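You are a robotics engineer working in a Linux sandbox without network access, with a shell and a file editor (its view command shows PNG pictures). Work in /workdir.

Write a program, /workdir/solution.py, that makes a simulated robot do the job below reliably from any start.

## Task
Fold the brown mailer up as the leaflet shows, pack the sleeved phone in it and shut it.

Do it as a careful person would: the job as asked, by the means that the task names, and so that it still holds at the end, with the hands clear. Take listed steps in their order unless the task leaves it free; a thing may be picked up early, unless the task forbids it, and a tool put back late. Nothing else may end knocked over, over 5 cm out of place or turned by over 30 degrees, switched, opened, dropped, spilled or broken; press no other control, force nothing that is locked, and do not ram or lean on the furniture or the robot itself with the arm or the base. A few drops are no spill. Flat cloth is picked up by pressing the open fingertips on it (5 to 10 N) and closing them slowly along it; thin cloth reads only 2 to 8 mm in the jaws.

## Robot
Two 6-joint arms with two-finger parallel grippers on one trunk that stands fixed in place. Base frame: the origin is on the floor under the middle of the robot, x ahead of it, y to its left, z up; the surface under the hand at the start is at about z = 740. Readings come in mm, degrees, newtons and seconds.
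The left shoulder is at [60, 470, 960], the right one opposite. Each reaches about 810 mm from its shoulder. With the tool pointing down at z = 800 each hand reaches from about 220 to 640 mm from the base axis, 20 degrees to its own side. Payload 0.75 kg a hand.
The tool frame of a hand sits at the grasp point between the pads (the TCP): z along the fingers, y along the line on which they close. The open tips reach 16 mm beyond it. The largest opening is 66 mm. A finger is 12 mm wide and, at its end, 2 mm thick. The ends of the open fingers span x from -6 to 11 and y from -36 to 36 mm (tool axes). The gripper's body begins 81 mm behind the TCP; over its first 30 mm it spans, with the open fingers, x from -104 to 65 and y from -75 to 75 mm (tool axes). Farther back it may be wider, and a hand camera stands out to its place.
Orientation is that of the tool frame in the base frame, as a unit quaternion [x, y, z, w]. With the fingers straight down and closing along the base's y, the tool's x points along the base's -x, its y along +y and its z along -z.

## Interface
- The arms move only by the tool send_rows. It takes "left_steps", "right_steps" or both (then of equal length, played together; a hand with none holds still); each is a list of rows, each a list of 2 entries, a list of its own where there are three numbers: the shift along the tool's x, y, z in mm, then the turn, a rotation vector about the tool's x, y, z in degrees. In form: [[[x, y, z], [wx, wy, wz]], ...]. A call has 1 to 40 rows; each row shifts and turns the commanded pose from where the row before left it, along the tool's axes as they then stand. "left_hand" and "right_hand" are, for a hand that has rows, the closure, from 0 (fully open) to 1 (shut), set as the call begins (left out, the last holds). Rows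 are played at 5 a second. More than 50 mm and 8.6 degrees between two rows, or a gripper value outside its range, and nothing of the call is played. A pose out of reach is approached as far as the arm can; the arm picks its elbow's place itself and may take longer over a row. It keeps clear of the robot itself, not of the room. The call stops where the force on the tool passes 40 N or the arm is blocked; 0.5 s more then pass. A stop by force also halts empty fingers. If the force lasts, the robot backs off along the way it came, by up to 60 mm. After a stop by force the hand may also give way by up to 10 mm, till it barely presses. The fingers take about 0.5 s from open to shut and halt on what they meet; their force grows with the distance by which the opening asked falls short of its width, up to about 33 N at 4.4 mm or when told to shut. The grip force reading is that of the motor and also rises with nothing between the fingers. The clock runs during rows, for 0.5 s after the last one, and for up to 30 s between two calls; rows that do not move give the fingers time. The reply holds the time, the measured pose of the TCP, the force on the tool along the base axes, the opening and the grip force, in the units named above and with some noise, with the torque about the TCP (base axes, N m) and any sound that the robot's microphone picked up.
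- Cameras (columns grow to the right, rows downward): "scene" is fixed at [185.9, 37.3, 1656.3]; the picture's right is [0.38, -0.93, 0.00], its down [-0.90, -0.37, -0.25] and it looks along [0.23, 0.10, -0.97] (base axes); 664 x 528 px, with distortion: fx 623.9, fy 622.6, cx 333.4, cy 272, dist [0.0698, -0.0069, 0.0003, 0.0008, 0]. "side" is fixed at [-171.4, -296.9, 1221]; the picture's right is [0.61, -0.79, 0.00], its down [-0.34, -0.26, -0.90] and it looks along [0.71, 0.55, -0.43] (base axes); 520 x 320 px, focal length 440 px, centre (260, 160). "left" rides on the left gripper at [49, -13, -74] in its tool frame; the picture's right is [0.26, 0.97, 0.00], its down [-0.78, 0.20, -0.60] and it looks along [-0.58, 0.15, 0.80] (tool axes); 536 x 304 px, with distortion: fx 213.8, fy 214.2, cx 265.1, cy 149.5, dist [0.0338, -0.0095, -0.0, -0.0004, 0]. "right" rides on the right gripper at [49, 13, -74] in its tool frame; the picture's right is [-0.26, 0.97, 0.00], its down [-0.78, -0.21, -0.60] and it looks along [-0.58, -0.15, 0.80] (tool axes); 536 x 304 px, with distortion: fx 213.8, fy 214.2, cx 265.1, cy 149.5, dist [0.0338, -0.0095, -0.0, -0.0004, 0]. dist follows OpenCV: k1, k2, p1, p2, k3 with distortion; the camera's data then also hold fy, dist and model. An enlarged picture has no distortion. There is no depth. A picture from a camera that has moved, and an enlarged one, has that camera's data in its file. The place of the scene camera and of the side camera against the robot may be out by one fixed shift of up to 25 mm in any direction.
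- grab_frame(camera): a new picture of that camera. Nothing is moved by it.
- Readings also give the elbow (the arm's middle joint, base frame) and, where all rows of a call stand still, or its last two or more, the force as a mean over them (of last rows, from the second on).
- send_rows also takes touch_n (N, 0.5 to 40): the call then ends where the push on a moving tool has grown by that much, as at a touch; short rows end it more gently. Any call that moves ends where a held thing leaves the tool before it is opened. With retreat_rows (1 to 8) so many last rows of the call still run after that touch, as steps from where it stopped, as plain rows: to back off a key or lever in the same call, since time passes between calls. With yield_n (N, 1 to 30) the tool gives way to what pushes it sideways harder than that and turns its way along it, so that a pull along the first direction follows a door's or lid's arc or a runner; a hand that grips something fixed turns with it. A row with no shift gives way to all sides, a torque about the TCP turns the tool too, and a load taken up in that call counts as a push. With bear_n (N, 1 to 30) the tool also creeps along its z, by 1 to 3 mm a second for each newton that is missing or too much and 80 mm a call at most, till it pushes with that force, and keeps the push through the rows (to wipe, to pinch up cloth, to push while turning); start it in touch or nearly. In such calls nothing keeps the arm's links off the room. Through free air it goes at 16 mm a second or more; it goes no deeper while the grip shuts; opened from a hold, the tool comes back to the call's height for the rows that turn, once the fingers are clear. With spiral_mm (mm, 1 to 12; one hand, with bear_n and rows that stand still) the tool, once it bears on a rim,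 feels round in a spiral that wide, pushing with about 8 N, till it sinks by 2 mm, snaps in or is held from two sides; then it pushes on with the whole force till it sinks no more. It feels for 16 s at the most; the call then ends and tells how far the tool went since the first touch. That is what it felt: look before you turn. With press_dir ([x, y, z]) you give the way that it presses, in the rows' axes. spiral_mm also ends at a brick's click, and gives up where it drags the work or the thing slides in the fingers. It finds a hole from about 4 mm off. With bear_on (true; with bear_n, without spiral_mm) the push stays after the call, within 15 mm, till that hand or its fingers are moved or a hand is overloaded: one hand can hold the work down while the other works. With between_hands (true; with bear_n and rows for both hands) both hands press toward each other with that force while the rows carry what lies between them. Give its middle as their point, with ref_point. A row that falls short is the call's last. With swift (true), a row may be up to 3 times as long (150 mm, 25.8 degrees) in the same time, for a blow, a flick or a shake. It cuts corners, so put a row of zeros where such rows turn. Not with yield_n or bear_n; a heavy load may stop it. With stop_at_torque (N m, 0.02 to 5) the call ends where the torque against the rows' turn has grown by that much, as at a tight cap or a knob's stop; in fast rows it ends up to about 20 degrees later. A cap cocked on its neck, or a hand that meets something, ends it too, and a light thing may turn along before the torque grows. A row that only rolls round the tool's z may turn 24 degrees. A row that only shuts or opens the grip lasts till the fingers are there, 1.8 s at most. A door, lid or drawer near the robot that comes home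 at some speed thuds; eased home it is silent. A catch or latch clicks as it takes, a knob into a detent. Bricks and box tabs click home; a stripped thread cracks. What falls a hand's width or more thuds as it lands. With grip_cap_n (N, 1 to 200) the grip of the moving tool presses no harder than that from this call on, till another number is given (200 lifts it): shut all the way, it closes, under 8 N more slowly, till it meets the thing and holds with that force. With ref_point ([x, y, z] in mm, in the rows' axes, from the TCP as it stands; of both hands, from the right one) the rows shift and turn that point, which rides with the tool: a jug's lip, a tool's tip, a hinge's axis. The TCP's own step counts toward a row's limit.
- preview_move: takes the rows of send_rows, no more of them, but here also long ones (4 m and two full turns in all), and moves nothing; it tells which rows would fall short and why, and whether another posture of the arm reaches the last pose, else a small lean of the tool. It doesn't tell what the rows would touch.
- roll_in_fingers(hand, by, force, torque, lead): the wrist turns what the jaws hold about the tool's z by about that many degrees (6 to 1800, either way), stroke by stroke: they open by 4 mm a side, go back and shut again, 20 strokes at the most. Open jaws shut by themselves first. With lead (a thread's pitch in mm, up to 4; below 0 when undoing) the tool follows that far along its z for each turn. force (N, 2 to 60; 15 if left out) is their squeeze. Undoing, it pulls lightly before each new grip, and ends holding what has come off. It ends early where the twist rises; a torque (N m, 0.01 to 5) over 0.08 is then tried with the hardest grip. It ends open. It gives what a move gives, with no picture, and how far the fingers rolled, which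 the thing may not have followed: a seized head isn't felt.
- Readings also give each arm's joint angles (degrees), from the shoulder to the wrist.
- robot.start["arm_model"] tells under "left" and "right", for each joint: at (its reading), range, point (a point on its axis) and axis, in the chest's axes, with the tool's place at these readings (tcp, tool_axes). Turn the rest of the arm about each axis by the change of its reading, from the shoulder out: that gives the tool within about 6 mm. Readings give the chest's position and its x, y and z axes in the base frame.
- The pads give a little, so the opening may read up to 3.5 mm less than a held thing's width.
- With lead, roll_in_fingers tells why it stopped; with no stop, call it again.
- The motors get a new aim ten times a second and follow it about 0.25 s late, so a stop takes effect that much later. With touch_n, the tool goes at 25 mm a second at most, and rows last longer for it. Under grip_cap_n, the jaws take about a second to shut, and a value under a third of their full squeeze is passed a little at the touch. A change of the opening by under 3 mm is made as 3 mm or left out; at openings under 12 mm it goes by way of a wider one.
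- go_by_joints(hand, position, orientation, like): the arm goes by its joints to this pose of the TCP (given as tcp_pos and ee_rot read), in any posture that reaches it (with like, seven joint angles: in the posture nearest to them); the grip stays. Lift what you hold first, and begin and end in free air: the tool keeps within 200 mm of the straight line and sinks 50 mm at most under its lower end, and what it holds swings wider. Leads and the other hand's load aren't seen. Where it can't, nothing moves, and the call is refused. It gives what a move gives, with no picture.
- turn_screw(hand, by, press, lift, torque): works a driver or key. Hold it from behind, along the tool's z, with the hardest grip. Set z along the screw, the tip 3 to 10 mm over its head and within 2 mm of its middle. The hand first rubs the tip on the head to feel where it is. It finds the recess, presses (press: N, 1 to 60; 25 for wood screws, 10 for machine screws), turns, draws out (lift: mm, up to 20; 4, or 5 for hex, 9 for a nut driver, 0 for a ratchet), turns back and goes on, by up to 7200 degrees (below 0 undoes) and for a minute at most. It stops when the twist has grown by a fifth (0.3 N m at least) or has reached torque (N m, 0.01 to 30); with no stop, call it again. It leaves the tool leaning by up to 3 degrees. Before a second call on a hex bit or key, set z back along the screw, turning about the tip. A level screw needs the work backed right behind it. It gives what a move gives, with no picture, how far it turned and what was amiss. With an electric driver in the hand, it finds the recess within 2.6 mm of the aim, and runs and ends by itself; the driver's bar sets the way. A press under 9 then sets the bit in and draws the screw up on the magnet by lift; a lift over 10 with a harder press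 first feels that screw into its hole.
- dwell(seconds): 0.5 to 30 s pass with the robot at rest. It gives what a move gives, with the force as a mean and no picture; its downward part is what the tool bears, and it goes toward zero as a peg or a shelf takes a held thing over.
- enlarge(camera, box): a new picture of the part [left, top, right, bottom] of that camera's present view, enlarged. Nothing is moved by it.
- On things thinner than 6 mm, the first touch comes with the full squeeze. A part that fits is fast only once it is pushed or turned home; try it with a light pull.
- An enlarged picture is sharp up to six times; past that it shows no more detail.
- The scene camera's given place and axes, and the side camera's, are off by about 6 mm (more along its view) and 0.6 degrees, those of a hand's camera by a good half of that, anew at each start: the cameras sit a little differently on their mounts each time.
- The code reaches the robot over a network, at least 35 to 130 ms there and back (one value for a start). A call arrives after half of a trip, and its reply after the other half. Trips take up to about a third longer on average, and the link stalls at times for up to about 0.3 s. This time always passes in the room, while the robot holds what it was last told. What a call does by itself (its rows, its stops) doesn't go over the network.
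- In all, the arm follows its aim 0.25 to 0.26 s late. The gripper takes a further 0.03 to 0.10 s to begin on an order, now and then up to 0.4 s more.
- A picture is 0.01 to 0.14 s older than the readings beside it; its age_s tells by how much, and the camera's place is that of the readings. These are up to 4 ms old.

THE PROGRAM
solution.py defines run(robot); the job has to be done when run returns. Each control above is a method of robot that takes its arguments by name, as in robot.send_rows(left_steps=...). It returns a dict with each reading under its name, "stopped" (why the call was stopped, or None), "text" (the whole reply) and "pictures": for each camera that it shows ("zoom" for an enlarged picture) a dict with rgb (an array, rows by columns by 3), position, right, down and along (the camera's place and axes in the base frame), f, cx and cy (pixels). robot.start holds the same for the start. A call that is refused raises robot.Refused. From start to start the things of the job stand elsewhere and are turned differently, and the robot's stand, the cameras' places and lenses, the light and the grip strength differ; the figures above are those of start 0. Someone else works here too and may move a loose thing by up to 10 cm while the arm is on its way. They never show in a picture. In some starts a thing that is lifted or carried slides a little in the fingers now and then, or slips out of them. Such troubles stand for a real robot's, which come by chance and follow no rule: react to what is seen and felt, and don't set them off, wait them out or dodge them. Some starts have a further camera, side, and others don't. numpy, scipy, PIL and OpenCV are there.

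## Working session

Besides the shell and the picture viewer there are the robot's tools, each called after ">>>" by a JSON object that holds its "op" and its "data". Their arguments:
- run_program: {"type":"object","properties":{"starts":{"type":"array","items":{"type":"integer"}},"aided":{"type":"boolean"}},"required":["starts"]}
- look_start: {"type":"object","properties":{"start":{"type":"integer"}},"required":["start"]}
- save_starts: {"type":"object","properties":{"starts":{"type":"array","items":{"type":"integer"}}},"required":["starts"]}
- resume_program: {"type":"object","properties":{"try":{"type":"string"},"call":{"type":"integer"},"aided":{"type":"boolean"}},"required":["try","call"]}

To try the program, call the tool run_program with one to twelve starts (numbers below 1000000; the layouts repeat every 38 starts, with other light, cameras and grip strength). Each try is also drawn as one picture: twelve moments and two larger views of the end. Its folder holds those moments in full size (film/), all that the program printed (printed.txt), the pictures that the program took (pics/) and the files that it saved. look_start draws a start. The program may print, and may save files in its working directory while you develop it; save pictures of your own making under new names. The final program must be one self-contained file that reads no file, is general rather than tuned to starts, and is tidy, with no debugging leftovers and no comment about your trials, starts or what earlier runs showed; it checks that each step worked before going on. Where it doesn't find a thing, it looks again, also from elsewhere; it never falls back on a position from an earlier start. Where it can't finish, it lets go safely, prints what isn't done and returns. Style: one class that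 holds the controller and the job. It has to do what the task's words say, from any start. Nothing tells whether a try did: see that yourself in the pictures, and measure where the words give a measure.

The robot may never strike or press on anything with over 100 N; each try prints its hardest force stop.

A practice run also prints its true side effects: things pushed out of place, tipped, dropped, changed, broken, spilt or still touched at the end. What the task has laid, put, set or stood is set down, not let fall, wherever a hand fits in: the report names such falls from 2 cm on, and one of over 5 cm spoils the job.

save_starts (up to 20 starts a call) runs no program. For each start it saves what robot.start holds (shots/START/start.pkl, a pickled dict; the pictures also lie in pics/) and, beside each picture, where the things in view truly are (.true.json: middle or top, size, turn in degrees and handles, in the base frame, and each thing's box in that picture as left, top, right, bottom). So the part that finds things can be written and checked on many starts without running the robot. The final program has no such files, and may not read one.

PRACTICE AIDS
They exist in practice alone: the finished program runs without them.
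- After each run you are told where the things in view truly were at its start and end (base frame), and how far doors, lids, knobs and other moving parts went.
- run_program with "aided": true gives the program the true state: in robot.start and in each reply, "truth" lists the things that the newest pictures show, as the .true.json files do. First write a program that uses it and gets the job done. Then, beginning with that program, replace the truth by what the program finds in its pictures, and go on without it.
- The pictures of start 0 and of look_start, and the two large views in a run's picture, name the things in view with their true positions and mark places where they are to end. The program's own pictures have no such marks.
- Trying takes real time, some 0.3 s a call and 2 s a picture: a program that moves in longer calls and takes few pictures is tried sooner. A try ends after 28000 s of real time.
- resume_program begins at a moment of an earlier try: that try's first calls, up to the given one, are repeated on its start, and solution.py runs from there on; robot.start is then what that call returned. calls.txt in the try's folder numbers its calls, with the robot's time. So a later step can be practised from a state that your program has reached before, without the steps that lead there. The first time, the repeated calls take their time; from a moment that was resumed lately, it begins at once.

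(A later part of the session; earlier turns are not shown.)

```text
truly, at the start (base frame, mm): brown mailer middle [408.0, 108.0, 741.0], turned 33.0 degrees; sleeved phone middle [437.0, -149.0, 756.0], turned -139.0 degrees; brown mailer inside top [405.0, 111.0, 743.0], turned 33.0 degrees; brown mailer back wall middle [366.0, 172.0, 741.0], turned to -0.0 degrees (shut 90.0, open 0.0); brown mailer lid middle [325.0, 234.0, 741.0], turned to -0.0 degrees (shut 90.0, open 0.0); brown mailer right back ear middle [461.0, 232.0, 741.0], turned to 0.0 degrees (shut 90.0, open 0.0); brown mailer right lid wing middle [406.0, 290.0, 741.0], turned to 0.0 degrees (shut 90.0, open 0.0); brown mailer left back ear middle [272.0, 109.0, 741.0], turned to 0.0 degrees (shut 90.0, open 0.0); brown mailer right outer wall middle [505.0, 171.0, 741.0], turned to 0.0 degrees (shut 90.0, open 0.0); brown mailer left front ear middle [354.0, -17.0, 741.0], turned to -0.0 degrees (shut 90.0, open 0.0); brown mailer left lid wing middle [242.0, 183.0, 741.0], turned to 0.0 degrees (shut 90.0, open 0.0); brown mailer tuck flap middle [286.0, 294.0, 741.0], turned to -0.0 degrees (shut 90.0, open 0.0); brown mailer left outer wall middle [311.0, 44.0, 741.0], turned to 0.0 degrees (shut 90.0, open 0.0); blue parts tray middle [437.0, -149.0, 745.0], turned -139.0 degrees; brown mailer right wall top middle [526.0, 185.0, 741.0], turned to 0.0 degrees (shut 90.0, open 0.0); brown mailer front wall middle [449.0, 44.0, 741.0], turned to 0.0 degrees (shut 90.0, open 0.0)
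truly, at the end (base frame, mm): brown mailer middle [374.0, 124.0, 741.0], turned -89.0 degrees; sleeved phone middle [383.0, 121.0, 755.0], turned 180.0 degrees; brown mailer inside top [378.0, 124.0, 743.0], turned -89.0 degrees; brown mailer left wall top middle [373.0, 214.0, 786.0], turned to 93.7 degrees (shut 90.0, open 0.0); brown mailer left front ear middle [341.0, 213.0, 763.0], turned to 89.4 degrees (shut 90.0, open 0.0); brown mailer left outer wall middle [373.0, 217.0, 764.0], turned to 89.4 degrees (shut 90.0, open 0.0); brown mailer left lid wing middle [372.0, 205.0, 768.0], turned to 92.6 degrees (shut 90.0, open 0.0); brown mailer left inner wall middle [373.0, 210.0, 764.0], turned to 85.4 degrees (shut 90.0, open 0.0); brown mailer left back ear middle [403.0, 214.0, 762.0], turned to 89.5 degrees (shut 90.0, open 0.0); brown mailer front wall middle [320.0, 123.0, 764.0], turned to 89.3 degrees (shut 90.0, open 0.0); brown mailer tuck flap middle [323.0, 123.0, 763.0], turned to 87.9 degrees (shut 90.0, open 0.0); brown mailer lid middle [375.0, 124.0, 784.0], turned to 91.5 degrees (shut 90.0, open 0.0); brown mailer back wall middle [428.0, 125.0, 764.0], turned to 91.0 degrees (shut 90.0, open 0.0); blue parts tray middle [441.0, -149.0, 745.0], turned -139.0 degrees; brown mailer right wall top middle [376.0, 34.0, 786.0], turned to 92.7 degrees (shut 90.0, open 0.0); brown mailer right front ear middle [345.0, 33.0, 763.0], turned to 89.4 degrees (shut 90.0, open 0.0)
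truly, parts that move: brown mailer back wall turns from 90 (shut) to 0 (open) degrees: -0 at the start, -0 to 151.8 on the way, 91 at the end; brown mailer lid turns from 90 (shut) to 0 (open) degrees: -0 at the start, -4.1 to 91.5 on the way, 91.5 at the end; brown mailer right back ear turns from 90 (shut) to 0 (open) degrees: 0 at the start, -43.2 to 148.1 on the way, 89.5 at the end; brown mailer right lid wing turns from 90 (shut) to 0 (open) degrees: 0 at the start, 0 to 166 on the way, 94.3 at the end; brown mailer left back ear turns from 90 (shut) to 0 (open) degrees: 0 at the start, -43.2 to 149.3 on the way, 89.5 at the end; brown mailer right outer wall turns from 90 (shut) to 0 (open) degrees: 0 at the start, -0.3 to 90.6 on the way, 89.4 at the end; brown mailer left front ear turns from 90 (shut) to 0 (open) degrees: -0 at the start, -30.7 to 153.6 on the way, 89.4 at the end; brown mailer left lid wing turns from 90 (shut) to 0 (open) degrees: 0 at the start, 0 to 162.4 on the way, 92.6 at the end
lay the blank ready: once more
The phone is packed and the mailer is shut.

start 347: the program ran to its end; ended at 2368 s after 1181 calls; force stops 0; side effects: none; picture: runs/150_start347/film.png
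truly, at the start (base frame, mm): brown mailer middle [273.0, 240.0, 741.0], turned -84.0 degrees; sleeved phone middle [383.0, -57.0, 756.0], turned -80.0 degrees; brown mailer inside top [276.0, 241.0, 743.0], turned -84.0 degrees; blue parts tray middle [383.0, -57.0, 745.0], turned -80.0 degrees; brown mailer right inner wall middle [291.0, 74.0, 741.0], turned to 0.0 degrees (shut 90.0, open 0.0); brown mailer right wall top middle [288.0, 99.0, 741.0], turned to 0.0 degrees (shut 90.0, open 0.0); brown mailer right back ear middle [360.0, 136.0, 741.0], turned to 0.0 degrees (shut 90.0, open 0.0); brown mailer right outer wall middle [285.0, 125.0, 741.0], turned to 0.0 degrees (shut 90.0, open 0.0); brown mailer right lid wing middle [436.0, 160.0, 741.0], turned to 0.0 degrees (shut 90.0, open 0.0); brown mailer right front ear middle [210.0, 120.0, 741.0], turned to -0.0 degrees (shut 90.0, open 0.0); brown mailer left inner wall middle [254.0, 407.0, 741.0], turned to 0.0 degrees (shut 90.0, open 0.0); brown mailer left wall top middle [257.0, 382.0, 741.0], turned to 0.0 degrees (shut 90.0, open 0.0); brown mailer left back ear middle [335.0, 361.0, 741.0], turned to 0.0 degrees (shut 90.0, open 0.0); brown mailer left outer wall middle [260.0, 356.0, 741.0], turned to 0.0 degrees (shut 90.0, open 0.0); brown mailer left lid wing middle [414.0, 354.0, 741.0], turned to 0.0 degrees (shut 90.0, open 0.0); brown mailer back wall middle [349.0, 249.0, 741.0], turned to -0.0 degrees (shut 90.0, open 0.0)
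truly, at the end (base frame, mm): brown mailer middle [389.0, 181.0, 741.0], turned -88.0 degrees; sleeved phone middle [393.0, 180.0, 755.0], turned 2.0 degrees; brown mailer inside top [393.0, 182.0, 743.0], turned -88.0 degrees; brown mailer left wall top middle [387.0, 272.0, 786.0], turned to 94.8 degrees (shut 90.0, open 0.0); brown mailer left front ear middle [356.0, 271.0, 763.0], turned to 89.4 degrees (shut 90.0, open 0.0); brown mailer left lid wing middle [387.0, 263.0, 768.0], turned to 89.9 degrees (shut 90.0, open 0.0); brown mailer left outer wall middle [387.0, 275.0, 764.0], turned to 89.4 degrees (shut 90.0, open 0.0); brown mailer left inner wall middle [387.0, 268.0, 764.0], turned to 84.3 degrees (shut 90.0, open 0.0); brown mailer front wall middle [335.0, 180.0, 764.0], turned to 89.3 degrees (shut 90.0, open 0.0); brown mailer tuck flap middle [338.0, 180.0, 763.0], turned to 88.0 degrees (shut 90.0, open 0.0); brown mailer lid middle [390.0, 181.0, 784.0], turned to 91.4 degrees (shut 90.0, open 0.0); brown mailer left back ear middle [417.0, 272.0, 762.0], turned to 89.5 degrees (shut 90.0, open 0.0); brown mailer back wall middle [443.0, 183.0, 764.0], turned to 91.2 degrees (shut 90.0, open 0.0); brown mailer right wall top middle [392.0, 91.0, 786.0], turned to 93.4 degrees (shut 90.0, open 0.0); brown mailer right front ear middle [361.0, 91.0, 763.0], turned to 89.4 degrees (shut 90.0, open 0.0); brown mailer right lid wing middle [391.0, 100.0, 768.0], turned to 93.7 degrees (shut 90.0, open 0.0)
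truly, parts that move: brown mailer right inner wall turns from 90 (shut) to 0 (open) degrees: 0 at the start, -0.5 to 109 on the way, 85.7 at the end; brown mailer right wall top turns from 90 (shut) to 0 (open) degrees: 0 at the start, -3.5 to 98.5 on the way, 93.4 at the end; brown mailer right back ear turns from 90 (shut) to 0 (open) degrees: 0 at the start, -35.1 to 149 on the way, 89.5 at the end; brown mailer right outer wall turns from 90 (shut) to 0 (open) degrees: 0 at the start, -1.7 to 90.6 on the way, 89.4 at the end; brown mailer right lid wing turns from 90 (shut) to 0 (open) degrees: 0 at the start, 0 to 163.9 on the way, 93.7 at the end; brown mailer right front ear turns from 90 (shut) to 0 (open) degrees: -0 at the start, -27.9 to 148.2 on the way, 89.4 at the end; brown mailer left inner wall turns from 90 (shut) to 0 (open) degrees: 0 at the start, 0 to 106.7 on the way, 84.3 at the end; brown mailer left wall top turns from 90 (shut) to 0 (open) degrees: 0 at the start, -0.3 to 99.4 on the way, 94.8 at the end
lay the blank ready: once more
lay the blank ready: once more
lift the tuck flap: once more
lift the tuck flap: once more
lift the tuck flap: once more
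lift the tuck flap: once more
lift the tuck flap: once more
lift the tuck flap: once more
The phone is packed and the mailer is shut.

start 348: the program ran to its end; ended at 2160 s after 1058 calls; force stops 0; side effects: none; picture: runs/150_start348/film.png
truly, at the start (base frame, mm): brown mailer middle [427.0, 266.0, 741.0], turned -113.0 degrees; sleeved phone middle [364.0, -76.0, 756.0], turned -37.0 degrees; brown mailer inside top [431.0, 265.0, 743.0], turned -113.0 degrees; blue parts tray middle [364.0, -76.0, 745.0], turned -37.0 degrees; brown mailer left front ear middle [402.0, 400.0, 741.0], turned to -0.0 degrees (shut 90.0, open 0.0); brown mailer right inner wall middle [362.0, 112.0, 741.0], turned to 0.0 degrees (shut 90.0, open 0.0); brown mailer left wall top middle [483.0, 397.0, 741.0], turned to 0.0 degrees (shut 90.0, open 0.0); brown mailer left inner wall middle [493.0, 420.0, 741.0], turned to 0.0 degrees (shut 90.0, open 0.0); brown mailer left outer wall middle [473.0, 373.0, 741.0], turned to 0.0 degrees (shut 90.0, open 0.0); brown mailer right wall top middle [372.0, 136.0, 741.0], turned to 0.0 degrees (shut 90.0, open 0.0); brown mailer right outer wall middle [382.0, 160.0, 741.0], turned to 0.0 degrees (shut 90.0, open 0.0); brown mailer right back ear middle [452.0, 133.0, 741.0], turned to 0.0 degrees (shut 90.0, open 0.0); brown mailer left back ear middle [541.0, 341.0, 741.0], turned to 0.0 degrees (shut 90.0, open 0.0); brown mailer front wall middle [357.0, 296.0, 741.0], turned to 0.0 degrees (shut 90.0, open 0.0); brown mailer right front ear middle [314.0, 192.0, 741.0], turned to -0.0 degrees (shut 90.0, open 0.0); brown mailer right lid wing middle [530.0, 116.0, 741.0], turned to 0.0 degrees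 (shut 90.0, open 0.0)
truly, at the end (base frame, mm): brown mailer middle [367.0, 195.0, 741.0], turned -88.0 degrees; sleeved phone middle [373.0, 194.0, 755.0], turned 2.0 degrees; brown mailer inside top [371.0, 196.0, 743.0], turned -88.0 degrees; brown mailer left wall top middle [363.0, 286.0, 786.0], turned to 93.5 degrees (shut 90.0, open 0.0); brown mailer left front ear middle [332.0, 284.0, 763.0], turned to 89.4 degrees (shut 90.0, open 0.0); brown mailer left lid wing middle [363.0, 276.0, 768.0], turned to 95.2 degrees (shut 90.0, open 0.0); brown mailer left outer wall middle [363.0, 289.0, 764.0], turned to 89.4 degrees (shut 90.0, open 0.0); brown mailer left inner wall middle [363.0, 282.0, 764.0], turned to 85.6 degrees (shut 90.0, open 0.0); brown mailer front wall middle [312.0, 193.0, 764.0], turned to 89.3 degrees (shut 90.0, open 0.0); brown mailer tuck flap middle [315.0, 193.0, 763.0], turned to 88.0 degrees (shut 90.0, open 0.0); brown mailer lid middle [367.0, 196.0, 784.0], turned to 91.4 degrees (shut 90.0, open 0.0); brown mailer left back ear middle [393.0, 287.0, 762.0], turned to 89.5 degrees (shut 90.0, open 0.0); brown mailer back wall middle [420.0, 198.0, 764.0], turned to 91.1 degrees (shut 90.0, open 0.0); brown mailer right wall top middle [370.0, 105.0, 786.0], turned to 94.6 degrees (shut 90.0, open 0.0); brown mailer right front ear middle [339.0, 104.0, 763.0], turned to 89.4 degrees (shut 90.0, open 0.0); brown mailer right lid wing middle [369.0, 115.0, 768.0], turned to 95.7 degrees (shut 90.0, open 0.0)
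truly, parts that move: brown mailer left front ear turns from 90 (shut) to 0 (open) degrees: -0 at the start, -38 to 156.4 on the way, 89.4 at the end; brown mailer right inner wall turns from 90 (shut) to 0 (open) degrees: 0 at the start, -0.3 to 108.9 on the way, 84.5 at the end; brown mailer left wall top turns from 90 (shut) to 0 (open) degrees: 0 at the start, 0 to 99.2 on the way, 93.5 at the end; brown mailer left inner wall turns from 90 (shut) to 0 (open) degrees: 0 at the start, 0 to 108.2 on the way, 85.6 at the end; brown mailer left outer wall turns from 90 (shut) to 0 (open) degrees: 0 at the start, -0.3 to 90.6 on the way, 89.4 at the end; brown mailer right wall top turns from 90 (shut) to 0 (open) degrees: 0 at the start, -0.5 to 98.7 on the way, 94.6 at the end; brown mailer right outer wall turns from 90 (shut) to 0 (open) degrees: 0 at the start, -0.3 to 90.6 on the way, 89.4 at the end; brown mailer right back ear turns from 90 (shut) to 0 (open) degrees: 0 at the start, -48.7 to 146.2 on the way, 89.5 at the end
lay the blank ready: once more
lay the blank ready: once more
The phone is packed and the mailer is shut.

start 349: the program ran to its end; ended at 2219 s after 1108 calls; force stops 0; side effects: none; picture: runs/150_start349/film.png
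truly, at the start (base frame, mm): brown mailer middle [423.0, 119.0, 741.0], turned -81.0 degrees; sleeved phone middle [518.0, -166.0, 756.0], turned -71.0 degrees; brown mailer inside top [427.0, 120.0, 743.0], turned -81.0 degrees; brown mailer right front ear middle [366.0, -4.0, 741.0], turned to -0.0 degrees (shut 90.0, open 0.0); brown mailer left front ear middle [332.0, 220.0, 741.0], turned to -0.0 degrees (shut 90.0, open 0.0); brown mailer left outer wall middle [406.0, 234.0, 741.0], turned to 0.0 degrees (shut 90.0, open 0.0); brown mailer left wall top middle [402.0, 259.0, 741.0], turned to 0.0 degrees (shut 90.0, open 0.0); brown mailer right inner wall middle [448.0, -46.0, 741.0], turned to 0.0 degrees (shut 90.0, open 0.0); brown mailer left inner wall middle [398.0, 284.0, 741.0], turned to 0.0 degrees (shut 90.0, open 0.0); brown mailer right wall top middle [444.0, -21.0, 741.0], turned to 0.0 degrees (shut 90.0, open 0.0); brown mailer right outer wall middle [441.0, 4.0, 741.0], turned to 0.0 degrees (shut 90.0, open 0.0); brown mailer front wall middle [348.0, 108.0, 741.0], turned to 0.0 degrees (shut 90.0, open 0.0); brown mailer left back ear middle [481.0, 242.0, 741.0], turned to 0.0 degrees (shut 90.0, open 0.0); brown mailer back wall middle [499.0, 130.0, 741.0], turned to -0.0 degrees (shut 90.0, open 0.0); blue parts tray middle [518.0, -166.0, 745.0], turned -71.0 degrees; brown mailer right back ear middle [515.0, 18.0, 741.0], turned to 0.0 degrees (shut 90.0, open 0.0)
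truly, at the end (base frame, mm): brown mailer middle [382.0, 88.0, 741.0], turned -89.0 degrees; sleeved phone middle [392.0, 90.0, 755.0], turned 0.0 degrees; brown mailer inside top [386.0, 88.0, 743.0], turned -89.0 degrees; brown mailer left wall top middle [380.0, 178.0, 786.0], turned to 93.6 degrees (shut 90.0, open 0.0); brown mailer left front ear middle [349.0, 177.0, 763.0], turned to 89.4 degrees (shut 90.0, open 0.0); brown mailer left outer wall middle [380.0, 181.0, 764.0], turned to 89.4 degrees (shut 90.0, open 0.0); brown mailer left lid wing middle [380.0, 169.0, 768.0], turned to 94.6 degrees (shut 90.0, open 0.0); brown mailer left inner wall middle [380.0, 174.0, 764.0], turned to 85.5 degrees (shut 90.0, open 0.0); brown mailer left back ear middle [411.0, 179.0, 762.0], turned to 89.5 degrees (shut 90.0, open 0.0); brown mailer front wall middle [328.0, 87.0, 764.0], turned to 89.3 degrees (shut 90.0, open 0.0); brown mailer tuck flap middle [331.0, 86.0, 763.0], turned to 88.0 degrees (shut 90.0, open 0.0); brown mailer lid middle [383.0, 88.0, 784.0], turned to 91.4 degrees (shut 90.0, open 0.0); brown mailer back wall middle [436.0, 89.0, 764.0], turned to 91.1 degrees (shut 90.0, open 0.0); brown mailer right wall top middle [385.0, -2.0, 786.0], turned to 94.6 degrees (shut 90.0, open 0.0); brown mailer right lid wing middle [384.0, 7.0, 768.0], turned to 94.3 degrees (shut 90.0, open 0.0); brown mailer right front ear middle [354.0, -3.0, 763.0], turned to 89.4 degrees (shut 90.0, open 0.0)
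truly, parts that move: brown mailer right front ear turns from 90 (shut) to 0 (open) degrees: -0 at the start, -59.8 to 146.3 on the way, 89.4 at the end; brown mailer left front ear turns from 90 (shut) to 0 (open) degrees: -0 at the start, -59.8 to 151.9 on the way, 89.4 at the end; brown mailer left outer wall turns from 90 (shut) to 0 (open) degrees: 0 at the start, -0.3 to 90.6 on the way, 89.4 at the end; brown mailer left wall top turns from 90 (shut) to 0 (open) degrees: 0 at the start, -0.3 to 98.9 on the way, 93.6 at the end; brown mailer right inner wall turns from 90 (shut) to 0 (open) degrees: 0 at the start, 0 to 109.5 on the way, 84.5 at the end; brown mailer left inner wall turns from 90 (shut) to 0 (open) degrees: 0 at the start, 0 to 108.9 on the way, 85.5 at the end; brown mailer right wall top turns from 90 (shut) to 0 (open) degrees: 0 at the start, -0.4 to 98.8 on the way, 94.6 at the end; brown mailer right outer wall turns from 90 (shut) to 0 (open) degrees: 0 at the start, -0.3 to 90.6 on the way, 89.4 at the end
lay the blank ready: once more
lift the tuck flap: once more
lift the tuck flap: once more
lift the tuck flap: once more
lift the tuck flap: once more
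The phone is packed and the mailer is shut.

start 350: the program ran to its end; ended at 2179 s after 1078 calls; force stops 0; side effects: none; picture: runs/150_start350/film.png
truly, at the start (base frame, mm): brown mailer middle [363.0, 251.0, 741.0], turned -60.0 degrees; sleeved phone middle [363.0, -80.0, 756.0], turned -118.0 degrees; brown mailer inside top [366.0, 253.0, 743.0], turned -60.0 degrees; brown mailer left outer wall middle [305.0, 352.0, 741.0], turned to 0.0 degrees (shut 90.0, open 0.0); brown mailer left wall top middle [292.0, 374.0, 741.0], turned to 0.0 degrees (shut 90.0, open 0.0); brown mailer left front ear middle [241.0, 312.0, 741.0], turned to -0.0 degrees (shut 90.0, open 0.0); brown mailer left back ear middle [372.0, 386.0, 741.0], turned to 0.0 degrees (shut 90.0, open 0.0); brown mailer left inner wall middle [280.0, 396.0, 741.0], turned to 0.0 degrees (shut 90.0, open 0.0); brown mailer front wall middle [296.0, 213.0, 741.0], turned to 0.0 degrees (shut 90.0, open 0.0); brown mailer back wall middle [429.0, 289.0, 741.0], turned to -0.0 degrees (shut 90.0, open 0.0); blue parts tray middle [363.0, -80.0, 745.0], turned -118.0 degrees; brown mailer left lid wing middle [448.0, 412.0, 741.0], turned to 0.0 degrees (shut 90.0, open 0.0); brown mailer right front ear middle [353.0, 115.0, 741.0], turned to -0.0 degrees (shut 90.0, open 0.0); brown mailer lid middle [494.0, 326.0, 741.0], turned to -0.0 degrees (shut 90.0, open 0.0); brown mailer right outer wall middle [420.0, 150.0, 741.0], turned to 0.0 degrees (shut 90.0, open 0.0); brown mailer right back ear middle [484.0, 190.0, 741.0], turned to 0.0 degrees (shut 90.0, open 0.0)
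truly, at the end (base frame, mm): brown mailer middle [380.0, 181.0, 741.0], turned -90.0 degrees; sleeved phone middle [390.0, 179.0, 755.0], turned 178.0 degrees; brown mailer inside top [384.0, 181.0, 743.0], turned -90.0 degrees; brown mailer left wall top middle [380.0, 271.0, 786.0], turned to 92.9 degrees (shut 90.0, open 0.0); brown mailer left front ear middle [349.0, 271.0, 763.0], turned to 89.4 degrees (shut 90.0, open 0.0); brown mailer left lid wing middle [379.0, 262.0, 768.0], turned to 92.7 degrees (shut 90.0, open 0.0); brown mailer left outer wall middle [380.0, 274.0, 764.0], turned to 89.4 degrees (shut 90.0, open 0.0); brown mailer left inner wall middle [380.0, 267.0, 764.0], turned to 86.2 degrees (shut 90.0, open 0.0); brown mailer front wall middle [326.0, 181.0, 764.0], turned to 89.4 degrees (shut 90.0, open 0.0); brown mailer tuck flap middle [329.0, 181.0, 763.0], turned to 87.9 degrees (shut 90.0, open 0.0); brown mailer lid middle [381.0, 181.0, 784.0], turned to 91.5 degrees (shut 90.0, open 0.0); brown mailer left back ear middle [410.0, 271.0, 762.0], turned to 89.5 degrees (shut 90.0, open 0.0); brown mailer back wall middle [433.0, 181.0, 764.0], turned to 91.0 degrees (shut 90.0, open 0.0); brown mailer right wall top middle [380.0, 91.0, 786.0], turned to 93.8 degrees (shut 90.0, open 0.0); brown mailer right front ear middle [349.0, 91.0, 763.0], turned to 89.4 degrees (shut 90.0, open 0.0); brown mailer right lid wing middle [379.0, 99.0, 768.0], turned to 90.6 degrees (shut 90.0, open 0.0)
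truly, parts that move: brown mailer left outer wall turns from 90 (shut) to 0 (open) degrees: 0 at the start, -1.7 to 90.6 on the way, 89.4 at the end; brown mailer left wall top turns from 90 (shut) to 0 (open) degrees: 0 at the start, -3.1 to 98.7 on the way, 92.9 at the end; brown mailer left front ear turns from 90 (shut) to 0 (open) degrees: -0 at the start, -26.6 to 151.8 on the way, 89.4 at the end; brown mailer left back ear turns from 90 (shut) to 0 (open) degrees: 0 at the start, -37.2 to 150.6 on the way, 89.5 at the end; brown mailer left inner wall turns from 90 (shut) to 0 (open) degrees: 0 at the start, 0 to 109.9 on the way, 86.2 at the end; brown mailer front wall turns from 90 (shut) to 0 (open) degrees: 0 at the start, 0 to 145.6 on the way, 89.4 at the end; brown mailer back wall turns from 90 (shut) to 0 (open) degrees: -0 at the start, -0.1 to 150.3 on the way, 91 at the end; brown mailer left lid wing turns from 90 (shut) to 0 (open) degrees: 0 at the start, 0 to 166.6 on the way, 92.7 at the end
lay the blank ready: once more
lift the left side flap: once more
The phone is packed and the mailer is shut.

start 368: the program ran to its end; ended at 2045 s after 1006 calls; force stops 0; side effects: none; picture: runs/150_start368/film.png
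truly, at the start (base frame, mm): brown mailer middle [388.0, 97.0, 741.0], turned 25.0 degrees; sleeved phone middle [386.0, -246.0, 756.0], turned -109.0 degrees; brown mailer inside top [386.0, 100.0, 743.0], turned 25.0 degrees; brown mailer back wall middle [355.0, 166.0, 741.0], turned to -0.0 degrees (shut 90.0, open 0.0); brown mailer left back ear middle [253.0, 118.0, 741.0], turned to 0.0 degrees (shut 90.0, open 0.0); brown mailer lid middle [324.0, 234.0, 741.0], turned to -0.0 degrees (shut 90.0, open 0.0); brown mailer left outer wall middle [282.0, 48.0, 741.0], turned to 0.0 degrees (shut 90.0, open 0.0); brown mailer left lid wing middle [234.0, 195.0, 741.0], turned to 0.0 degrees (shut 90.0, open 0.0); blue parts tray middle [386.0, -246.0, 745.0], turned -109.0 degrees; brown mailer left wall top middle [259.0, 37.0, 741.0], turned to 0.0 degrees (shut 90.0, open 0.0); brown mailer left front ear middle [317.0, -19.0, 741.0], turned to -0.0 degrees (shut 90.0, open 0.0); brown mailer front wall middle [420.0, 28.0, 741.0], turned to 0.0 degrees (shut 90.0, open 0.0); brown mailer left inner wall middle [236.0, 27.0, 741.0], turned to 0.0 degrees (shut 90.0, open 0.0); brown mailer right back ear middle [459.0, 212.0, 741.0], turned to 0.0 degrees (shut 90.0, open 0.0); brown mailer right lid wing middle [412.0, 277.0, 741.0], turned to 0.0 degrees (shut 90.0, open 0.0); brown mailer tuck flap middle [294.0, 299.0, 741.0], turned to -0.0 degrees (shut 90.0, open 0.0)
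truly, at the end (base frame, mm): brown mailer middle [360.0, -7.0, 741.0], turned -89.0 degrees; sleeved phone middle [364.0, -5.0, 755.0], turned -178.0 degrees; brown mailer inside top [364.0, -7.0, 743.0], turned -89.0 degrees; blue parts tray middle [388.0, -246.0, 745.0], turned -110.0 degrees; brown mailer right wall top middle [362.0, -97.0, 786.0], turned to 94.7 degrees (shut 90.0, open 0.0); brown mailer right front ear middle [330.0, -98.0, 763.0], turned to 89.4 degrees (shut 90.0, open 0.0); brown mailer left wall top middle [358.0, 83.0, 786.0], turned to 94.0 degrees (shut 90.0, open 0.0); brown mailer left front ear middle [326.0, 82.0, 763.0], turned to 89.4 degrees (shut 90.0, open 0.0); brown mailer right outer wall middle [362.0, -100.0, 764.0], turned to 89.4 degrees (shut 90.0, open 0.0); brown mailer left outer wall middle [358.0, 87.0, 764.0], turned to 89.4 degrees (shut 90.0, open 0.0); brown mailer right inner wall middle [362.0, -93.0, 764.0], turned to 84.4 degrees (shut 90.0, open 0.0); brown mailer right lid wing middle [361.0, -87.0, 768.0], turned to 95.5 degrees (shut 90.0, open 0.0); brown mailer left inner wall middle [358.0, 79.0, 764.0], turned to 85.1 degrees (shut 90.0, open 0.0); brown mailer left lid wing middle [357.0, 74.0, 768.0], turned to 92.4 degrees (shut 90.0, open 0.0); brown mailer right back ear middle [392.0, -96.0, 762.0], turned to 89.5 degrees (shut 90.0, open 0.0); brown mailer left back ear middle [388.0, 84.0, 762.0], turned to 89.5 degrees (shut 90.0, open 0.0)
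truly, parts that move: brown mailer back wall turns from 90 (shut) to 0 (open) degrees: -0 at the start, -0.1 to 150.4 on the way, 91.5 at the end; brown mailer left back ear turns from 90 (shut) to 0 (open) degrees: 0 at the start, -37.7 to 150.2 on the way, 89.5 at the end; brown mailer lid turns from 90 (shut) to 0 (open) degrees: -0 at the start, -3.6 to 91 on the way, 91 at the end; brown mailer left outer wall turns from 90 (shut) to 0 (open) degrees: 0 at the start, -0.3 to 90.6 on the way, 89.4 at the end; brown mailer left lid wing turns from 90 (shut) to 0 (open) degrees: 0 at the start, 0 to 162.8 on the way, 92.4 at the end; brown mailer left wall top turns from 90 (shut) to 0 (open) degrees: 0 at the start, -0.1 to 99.2 on the way, 94 at the end; brown mailer left front ear turns from 90 (shut) to 0 (open) degrees: -0 at the start, -48.4 to 151.6 on the way, 89.4 at the end; brown mailer front wall turns from 90 (shut) to 0 (open) degrees: 0 at the start, -0.3 to 151.5 on the way, 89 at the end
lift the right side flap: once more
The phone is packed and the mailer is shut.

start 375: the program ran to its end; ended at 2268 s after 1128 calls; force stops 0; side effects: none; picture: runs/150_start375/film.png
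truly, at the start (base frame, mm): brown mailer middle [281.0, 197.0, 741.0], turned -108.0 degrees; sleeved phone middle [332.0, -110.0, 756.0], turned 85.0 degrees; brown mailer inside top [285.0, 196.0, 743.0], turned -108.0 degrees; brown mailer left inner wall middle [333.0, 356.0, 741.0], turned to 0.0 degrees (shut 90.0, open 0.0); blue parts tray middle [332.0, -110.0, 745.0], turned 85.0 degrees; brown mailer left wall top middle [326.0, 332.0, 741.0], turned to 0.0 degrees (shut 90.0, open 0.0); brown mailer left back ear middle [388.0, 281.0, 741.0], turned to 0.0 degrees (shut 90.0, open 0.0); brown mailer right lid wing middle [396.0, 56.0, 741.0], turned to 0.0 degrees (shut 90.0, open 0.0); brown mailer left outer wall middle [317.0, 307.0, 741.0], turned to 0.0 degrees (shut 90.0, open 0.0); brown mailer right back ear middle [317.0, 66.0, 741.0], turned to 0.0 degrees (shut 90.0, open 0.0); brown mailer left lid wing middle [458.0, 242.0, 741.0], turned to 0.0 degrees (shut 90.0, open 0.0); brown mailer right inner wall middle [229.0, 38.0, 741.0], turned to 0.0 degrees (shut 90.0, open 0.0); brown mailer right wall top middle [237.0, 62.0, 741.0], turned to 0.0 degrees (shut 90.0, open 0.0); brown mailer left front ear middle [245.0, 328.0, 741.0], turned to -0.0 degrees (shut 90.0, open 0.0); brown mailer right outer wall middle [245.0, 87.0, 741.0], turned to 0.0 degrees (shut 90.0, open 0.0); brown mailer lid middle [425.0, 150.0, 741.0], turned to -0.0 degrees (shut 90.0, open 0.0)
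truly, at the end (base frame, mm): brown mailer middle [379.0, 121.0, 741.0], turned -88.0 degrees; sleeved phone middle [387.0, 125.0, 755.0], turned 0.0 degrees; brown mailer inside top [383.0, 122.0, 743.0], turned -88.0 degrees; brown mailer left wall top middle [375.0, 212.0, 786.0], turned to 93.9 degrees (shut 90.0, open 0.0); brown mailer left front ear middle [344.0, 210.0, 763.0], turned to 89.4 degrees (shut 90.0, open 0.0); brown mailer left outer wall middle [375.0, 215.0, 764.0], turned to 89.4 degrees (shut 90.0, open 0.0); brown mailer left lid wing middle [375.0, 204.0, 768.0], turned to 89.0 degrees (shut 90.0, open 0.0); brown mailer left inner wall middle [375.0, 208.0, 764.0], turned to 85.2 degrees (shut 90.0, open 0.0); brown mailer left back ear middle [406.0, 213.0, 762.0], turned to 89.5 degrees (shut 90.0, open 0.0); brown mailer front wall middle [324.0, 119.0, 764.0], turned to 89.2 degrees (shut 90.0, open 0.0); brown mailer tuck flap middle [328.0, 119.0, 763.0], turned to 88.1 degrees (shut 90.0, open 0.0); brown mailer lid middle [379.0, 121.0, 784.0], turned to 91.3 degrees (shut 90.0, open 0.0); blue parts tray middle [334.0, -109.0, 745.0], turned 85.0 degrees; brown mailer back wall middle [432.0, 124.0, 764.0], turned to 91.2 degrees (shut 90.0, open 0.0); brown mailer right wall top middle [382.0, 31.0, 786.0], turned to 94.3 degrees (shut 90.0, open 0.0); brown mailer right lid wing middle [381.0, 42.0, 769.0], turned to 98.6 degrees (shut 90.0, open 0.0)
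truly, parts that move: brown mailer left inner wall turns from 90 (shut) to 0 (open) degrees: 0 at the start, 0 to 109.5 on the way, 85.2 at the end; brown mailer left wall top turns from 90 (shut) to 0 (open) degrees: 0 at the start, -0.9 to 99.3 on the way, 93.9 at the end; brown mailer left back ear turns from 90 (shut) to 0 (open) degrees: 0 at the start, -37.3 to 148.2 on the way, 89.5 at the end; brown mailer right lid wing turns from 90 (shut) to 0 (open) degrees: 0 at the start, 0 to 170.7 on the way, 98.6 at the end; brown mailer left outer wall turns from 90 (shut) to 0 (open) degrees: 0 at the start, -0.4 to 90.6 on the way, 89.4 at the end; brown mailer right back ear turns from 90 (shut) to 0 (open) degrees: 0 at the start, -37.4 to 148.1 on the way, 89.5 at the end; brown mailer left lid wing turns from 90 (shut) to 0 (open) degrees: 0 at the start, 0 to 158.5 on the way, 89 at the end; brown mailer right inner wall turns from 90 (shut) to 0 (open) degrees: 0 at the start, 0 to 108.9 on the way, 84.8 at the end
lay the blank ready: once more
lay the blank ready: once more
lay the blank ready: once more
lay the blank ready: once more
lift the front wall: once more
lift the tuck flap: once more
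The phone is packed and the mailer is shut.
```

```bash
cd /workdir/runs; python3 - <<'E'
import cv2,glob,numpy as np
ims=[]
for d in sorted(glob.glob('150_start*')):
    f=sorted(glob.glob(d+'/pics/*_zoom.png'))[-2:]
    im=cv2.resize(cv2.imread(f[0]),(330,260),interpolation=cv2.INTER_AREA); cv2.putText(im,d[-3:],(5,22),0,.8,(0,255,255),2); ims.append(im)
cv2.imwrite('/workdir/v.png',np.vstack([np.hstack(ims[i:i+4]) for i in (0,4,8)]))
E
cd /workdir/dev; (python3 rp.py 150_start344 > /tmp/rp344.txt 2>&1 &); cat ../src/f_lid.py
```

```text
    # ------------------------------------------------------------ packing and shutting

    def pack(self, hand):
        """Take the phone by its long sides, carry it in from the side and lay it in the mailer."""
        def at(x, y, z):
            return self.at((x, y, z), leaning(0, -13, 90 + s * 90))

        s = END[hand]
        grip = place(apply(self.phone, (0, 0, 14)), aim(s * ((s * yaw_of(self.phone) + 90) % 180), 90))
        self.contact[hand] = TIP
        self.enter(hand, above(grip, 40), OPEN, out=0, up=60)
        self.creep(hand, grip, 5, 1, NO_FORCE, 3, touch_n=20)
        self.stay(hand, 7, grip=0, grip_cap_n=20)
        self.dbg('gripped', hand)
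        if not 49 < self.opening(hand) < 62:
            raise Trouble('the fingers missed the phone')
        self.force[hand] = np.array([0, 0, 2.])
        try:
            for stop in (above(grip, 28), at(s * 190, -22, 44), at(s * 190, -22, 77), at(0, -19, 77), at(0, -17, 56)):
                self.glide(hand, stop, 16, 5, loaded=True)
                self.dbg('carried', hand)
                if self.opening(hand) < 45:
                    raise Trouble('the phone slipped out of the fingers')
            self.creep(hand, at(0, 2, 20), 4, 1, self.force[hand], 3, loaded=True)
        except Trouble:
            if self.opening(hand) > 45:                     # set the phone down on what is under it
                self.shift(hand, (0, 0, TABLE + 12 - apply(self.where(hand), TIP)[2]), 4, loaded=True, touch_n=12)
            raise
        self.dbg('down', hand)
        self.stay(hand, 3, (0, 0, -3), loaded=True)
        self.dbg('set', hand)
        self.stay(hand, 4, NO_FORCE, grip=OPEN, grip_cap_n=FULL_SQUEEZE)
        self.dbg('open', hand)
        self.glide(hand, at(0, 0, 36), 5)
        self.glide(hand, at(0, -22, 66), 8)
        self.gate[hand] = at(s * 200, -30, 100)
        self.leave(hand)

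    def clamp_lid(self, hand):
        """Hold the upright lid by its top and bear down on it, so that the mailer cannot turn."""
        s, lid = END[hand], self.frame('lid')
        target = lid @ place((-s * 8, 200, MID), rot(-90) @ leaning(s * 35, 0, 90 + s * 90))
        self.contact[hand] = TIP
        self.enter(hand, target @ pose((0, 0, -60)), 40, out=60, up=30)
        self.glide(hand, target, 10)
        self.stay(hand, 5, grip=0)
        self.bear(hand, (0, 0, -14))

    def unclamp(self, hand):
        self.stay(hand, 3, NO_FORCE)
        self.stay(hand, 4, grip=40)
        self.back_off(hand, 60, 15)
        self.leave(hand)

    def fold_wing(self, hand):
        """Push a wing of the upright lid in from the side."""
        def axes(angle):
            return leaning(s * 52, np.interp(angle, (0, 90, 160), (12, 0, -12)), -90)

        s = END[hand]
        self.push_round(hand, f'{hand} wing', (s * 109, 168, 0), axes, 158, 4)

    def bend_tuck(self, hand, last):
        """Pinch the end of the tuck flap and turn it about its crease while the lid stands upright."""
        def at(angle):
            return self.frame('tuck', tuck=angle) @ place((s * 57, 224, MID), aim(-90 - s * 68, 0, -s * 90))

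        s, first = END[hand], self.angle['tuck']
        self.contact[hand] = TIP
        self.enter(hand, at(first) @ pose((0, 0, -50)), 44, out=60, up=30)
        self.glide(hand, at(first), 10)
        self.stay(hand, 5, grip=0)
        self.dbg('pinched', hand)
        if self.opening(hand) < .8:
            raise Trouble('the fingers missed the tuck flap')
        self.force[hand] = np.array([0, 0, -4.])
        self.follow(hand, [at(a) for a in steps(first, last, 4)])
        self.wait(12)
        self.dbg('held', hand)
        self.follow(hand, [at(a) for a in steps(last, .6 * last, 5)])
        self.stay(hand, 4, NO_FORCE, grip=16)
        self.back_off(hand, 50, 12)
        self.dbg('off', hand)
        self.set_gate(hand, 60, 40)
        self.leave(hand)

    def lower_lid(self, hand):
        """Bring the lid well down, with its corner between the fingertips. The other
        hand, which holds the mailer, makes way before the lid's wing reaches it."""
        def at(lid):
            axes = self.along(leaning(s * 16, np.interp(lid, (30, 64), (0, -6)), heading))
            return place(apply(self.frame('tuck', lid=lid), (0, TUCK_CREASE + 11, 2)), axes, self.contact[hand])

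        def push(lid):
            return self.along((0, -np.interp(lid, (10, 35), (2.5, 0)), -np.interp(lid, (10, 45), (5, 3))))

        def lead(start, end, calls):
            angles = steps(start, end, 3)
            self.bend(hand, [at(a) for a in angles], [push(a) for a in angles], calls)

        s, first, opening = END[hand], self.angle['lid'], 18
        heading = 90 + s * 90
        self.contact[hand] = fingertip(-np.sign(aim(heading, 90)[1, 1]), opening)
        self.enter(hand, above(at(first), 30), opening, out=60, up=20)
        self.glide(hand, above(at(first), -1), 4)
        self.stay(hand, 4, (0, 0, -5))
        self.dbg('bend', hand)
        lead(first, 40, 3)
        self.leave(OTHER[hand], 10)
        lead(40, 64, 2)
        self.wait(10)
        self.dbg('held', hand)
        self.force[hand] = NO_FORCE
        self.follow(hand, [at(a) for a in steps(64, 32, 4)])
        self.shift(hand, (0, 0, 25))
        self.leave(hand)

    def hold_hinge(self, hand):
        """Bear on the lowered lid next to its hinge."""
        s, lid = END[hand], self.angle['lid']
        spot = (s * 34, LID_CREASE + np.interp(lid, (40, 53), (8, 4.5)), 0)
        position = apply(inv(self.box) @ self.frame('lid', lid=max(48, lid)), spot)
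        self.hold(hand, position, leaning(s * 47, 0, 90 + s * 90), 0, 5)
        self.stay(hand, 4, self.along((0, -4, -16)))
        self.dbg('backed', hand)

    def tuck_in(self, hand):
        """Straddle the corner of the lid: one finger pushes the tuck flap in, the other the lid down.
        The other hand, which bears on the hinge, goes once the lid is shut."""
        def at(name, y, z, lid, tuck=0):
            axes = self.along(leaning(s * 10, -np.interp(lid, (64, 76, 90), (14, 23, 25)), heading))
            return place(apply(self.frame(name, lid=lid, tuck=tuck), (0, y, z)), axes, self.contact[hand])

        def lead(*stages):
            """Tool poses and forces that take the lid and the tuck flap through pairs of angles."""
            shapes = [start + (end - start) * t for start, end in zip(np.array(stages), np.array(stages[1:]))
                      for t in steps(0, 1, 1 / (abs(end - start) / (3, 5)).max())]
            return ([at('tuck', TUCK_CREASE + 25, -.5, a, b) for a, b in shapes],
                    [max(0, b - tuck) * .13 * self.frame('tuck', lid=a, tuck=b)[:3, 2] - (0, 0, 2 * (a > 60))
                     for a, b in shapes])

        s, lid, tuck, opening = END[hand], self.angle['lid'], self.angle['tuck'], 40
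        if lid > LID_CAUGHT:
            raise Trouble('the lid is too low for its flap to swing in')
        heading = 90 + s * 90
        front = -np.sign(aim(heading, 90)[1, 1])
        self.contact[hand] = fingertip(front, opening)
        poses, forces = lead((lid, tuck - 25), (lid, tuck), (max(lid, 54), tuck + 8))
        self.enter(hand, above(poses[0], 25), opening, out=60, up=30)
        self.glide(hand, poses[0], 8)
        self.bend(hand, poses, forces, 2)
        self.bend(hand, *lead((max(lid, 54), tuck + 8), (max(lid, 59), 90), (63, 107), (72, 105), (76, 100)), 6)
        self.contact[hand] = fingertip(-front, opening)
        poses = [at('lid', y, 0, 76) for y in (171, 175, 179, 183)] + [at('lid', 183, 0, a) for a in steps(76, 92, 2)]
        self.bend(hand, poses, [(0, 0, -3)] * len(poses), 3)
        self.bear(hand, (0, 0, -10))
        self.dbg('pressed', hand)
        self.leave(OTHER[hand], up=20)
        self.wait(10)
        self.dbg('shut', hand)
        self.leave(hand, up=40)
```

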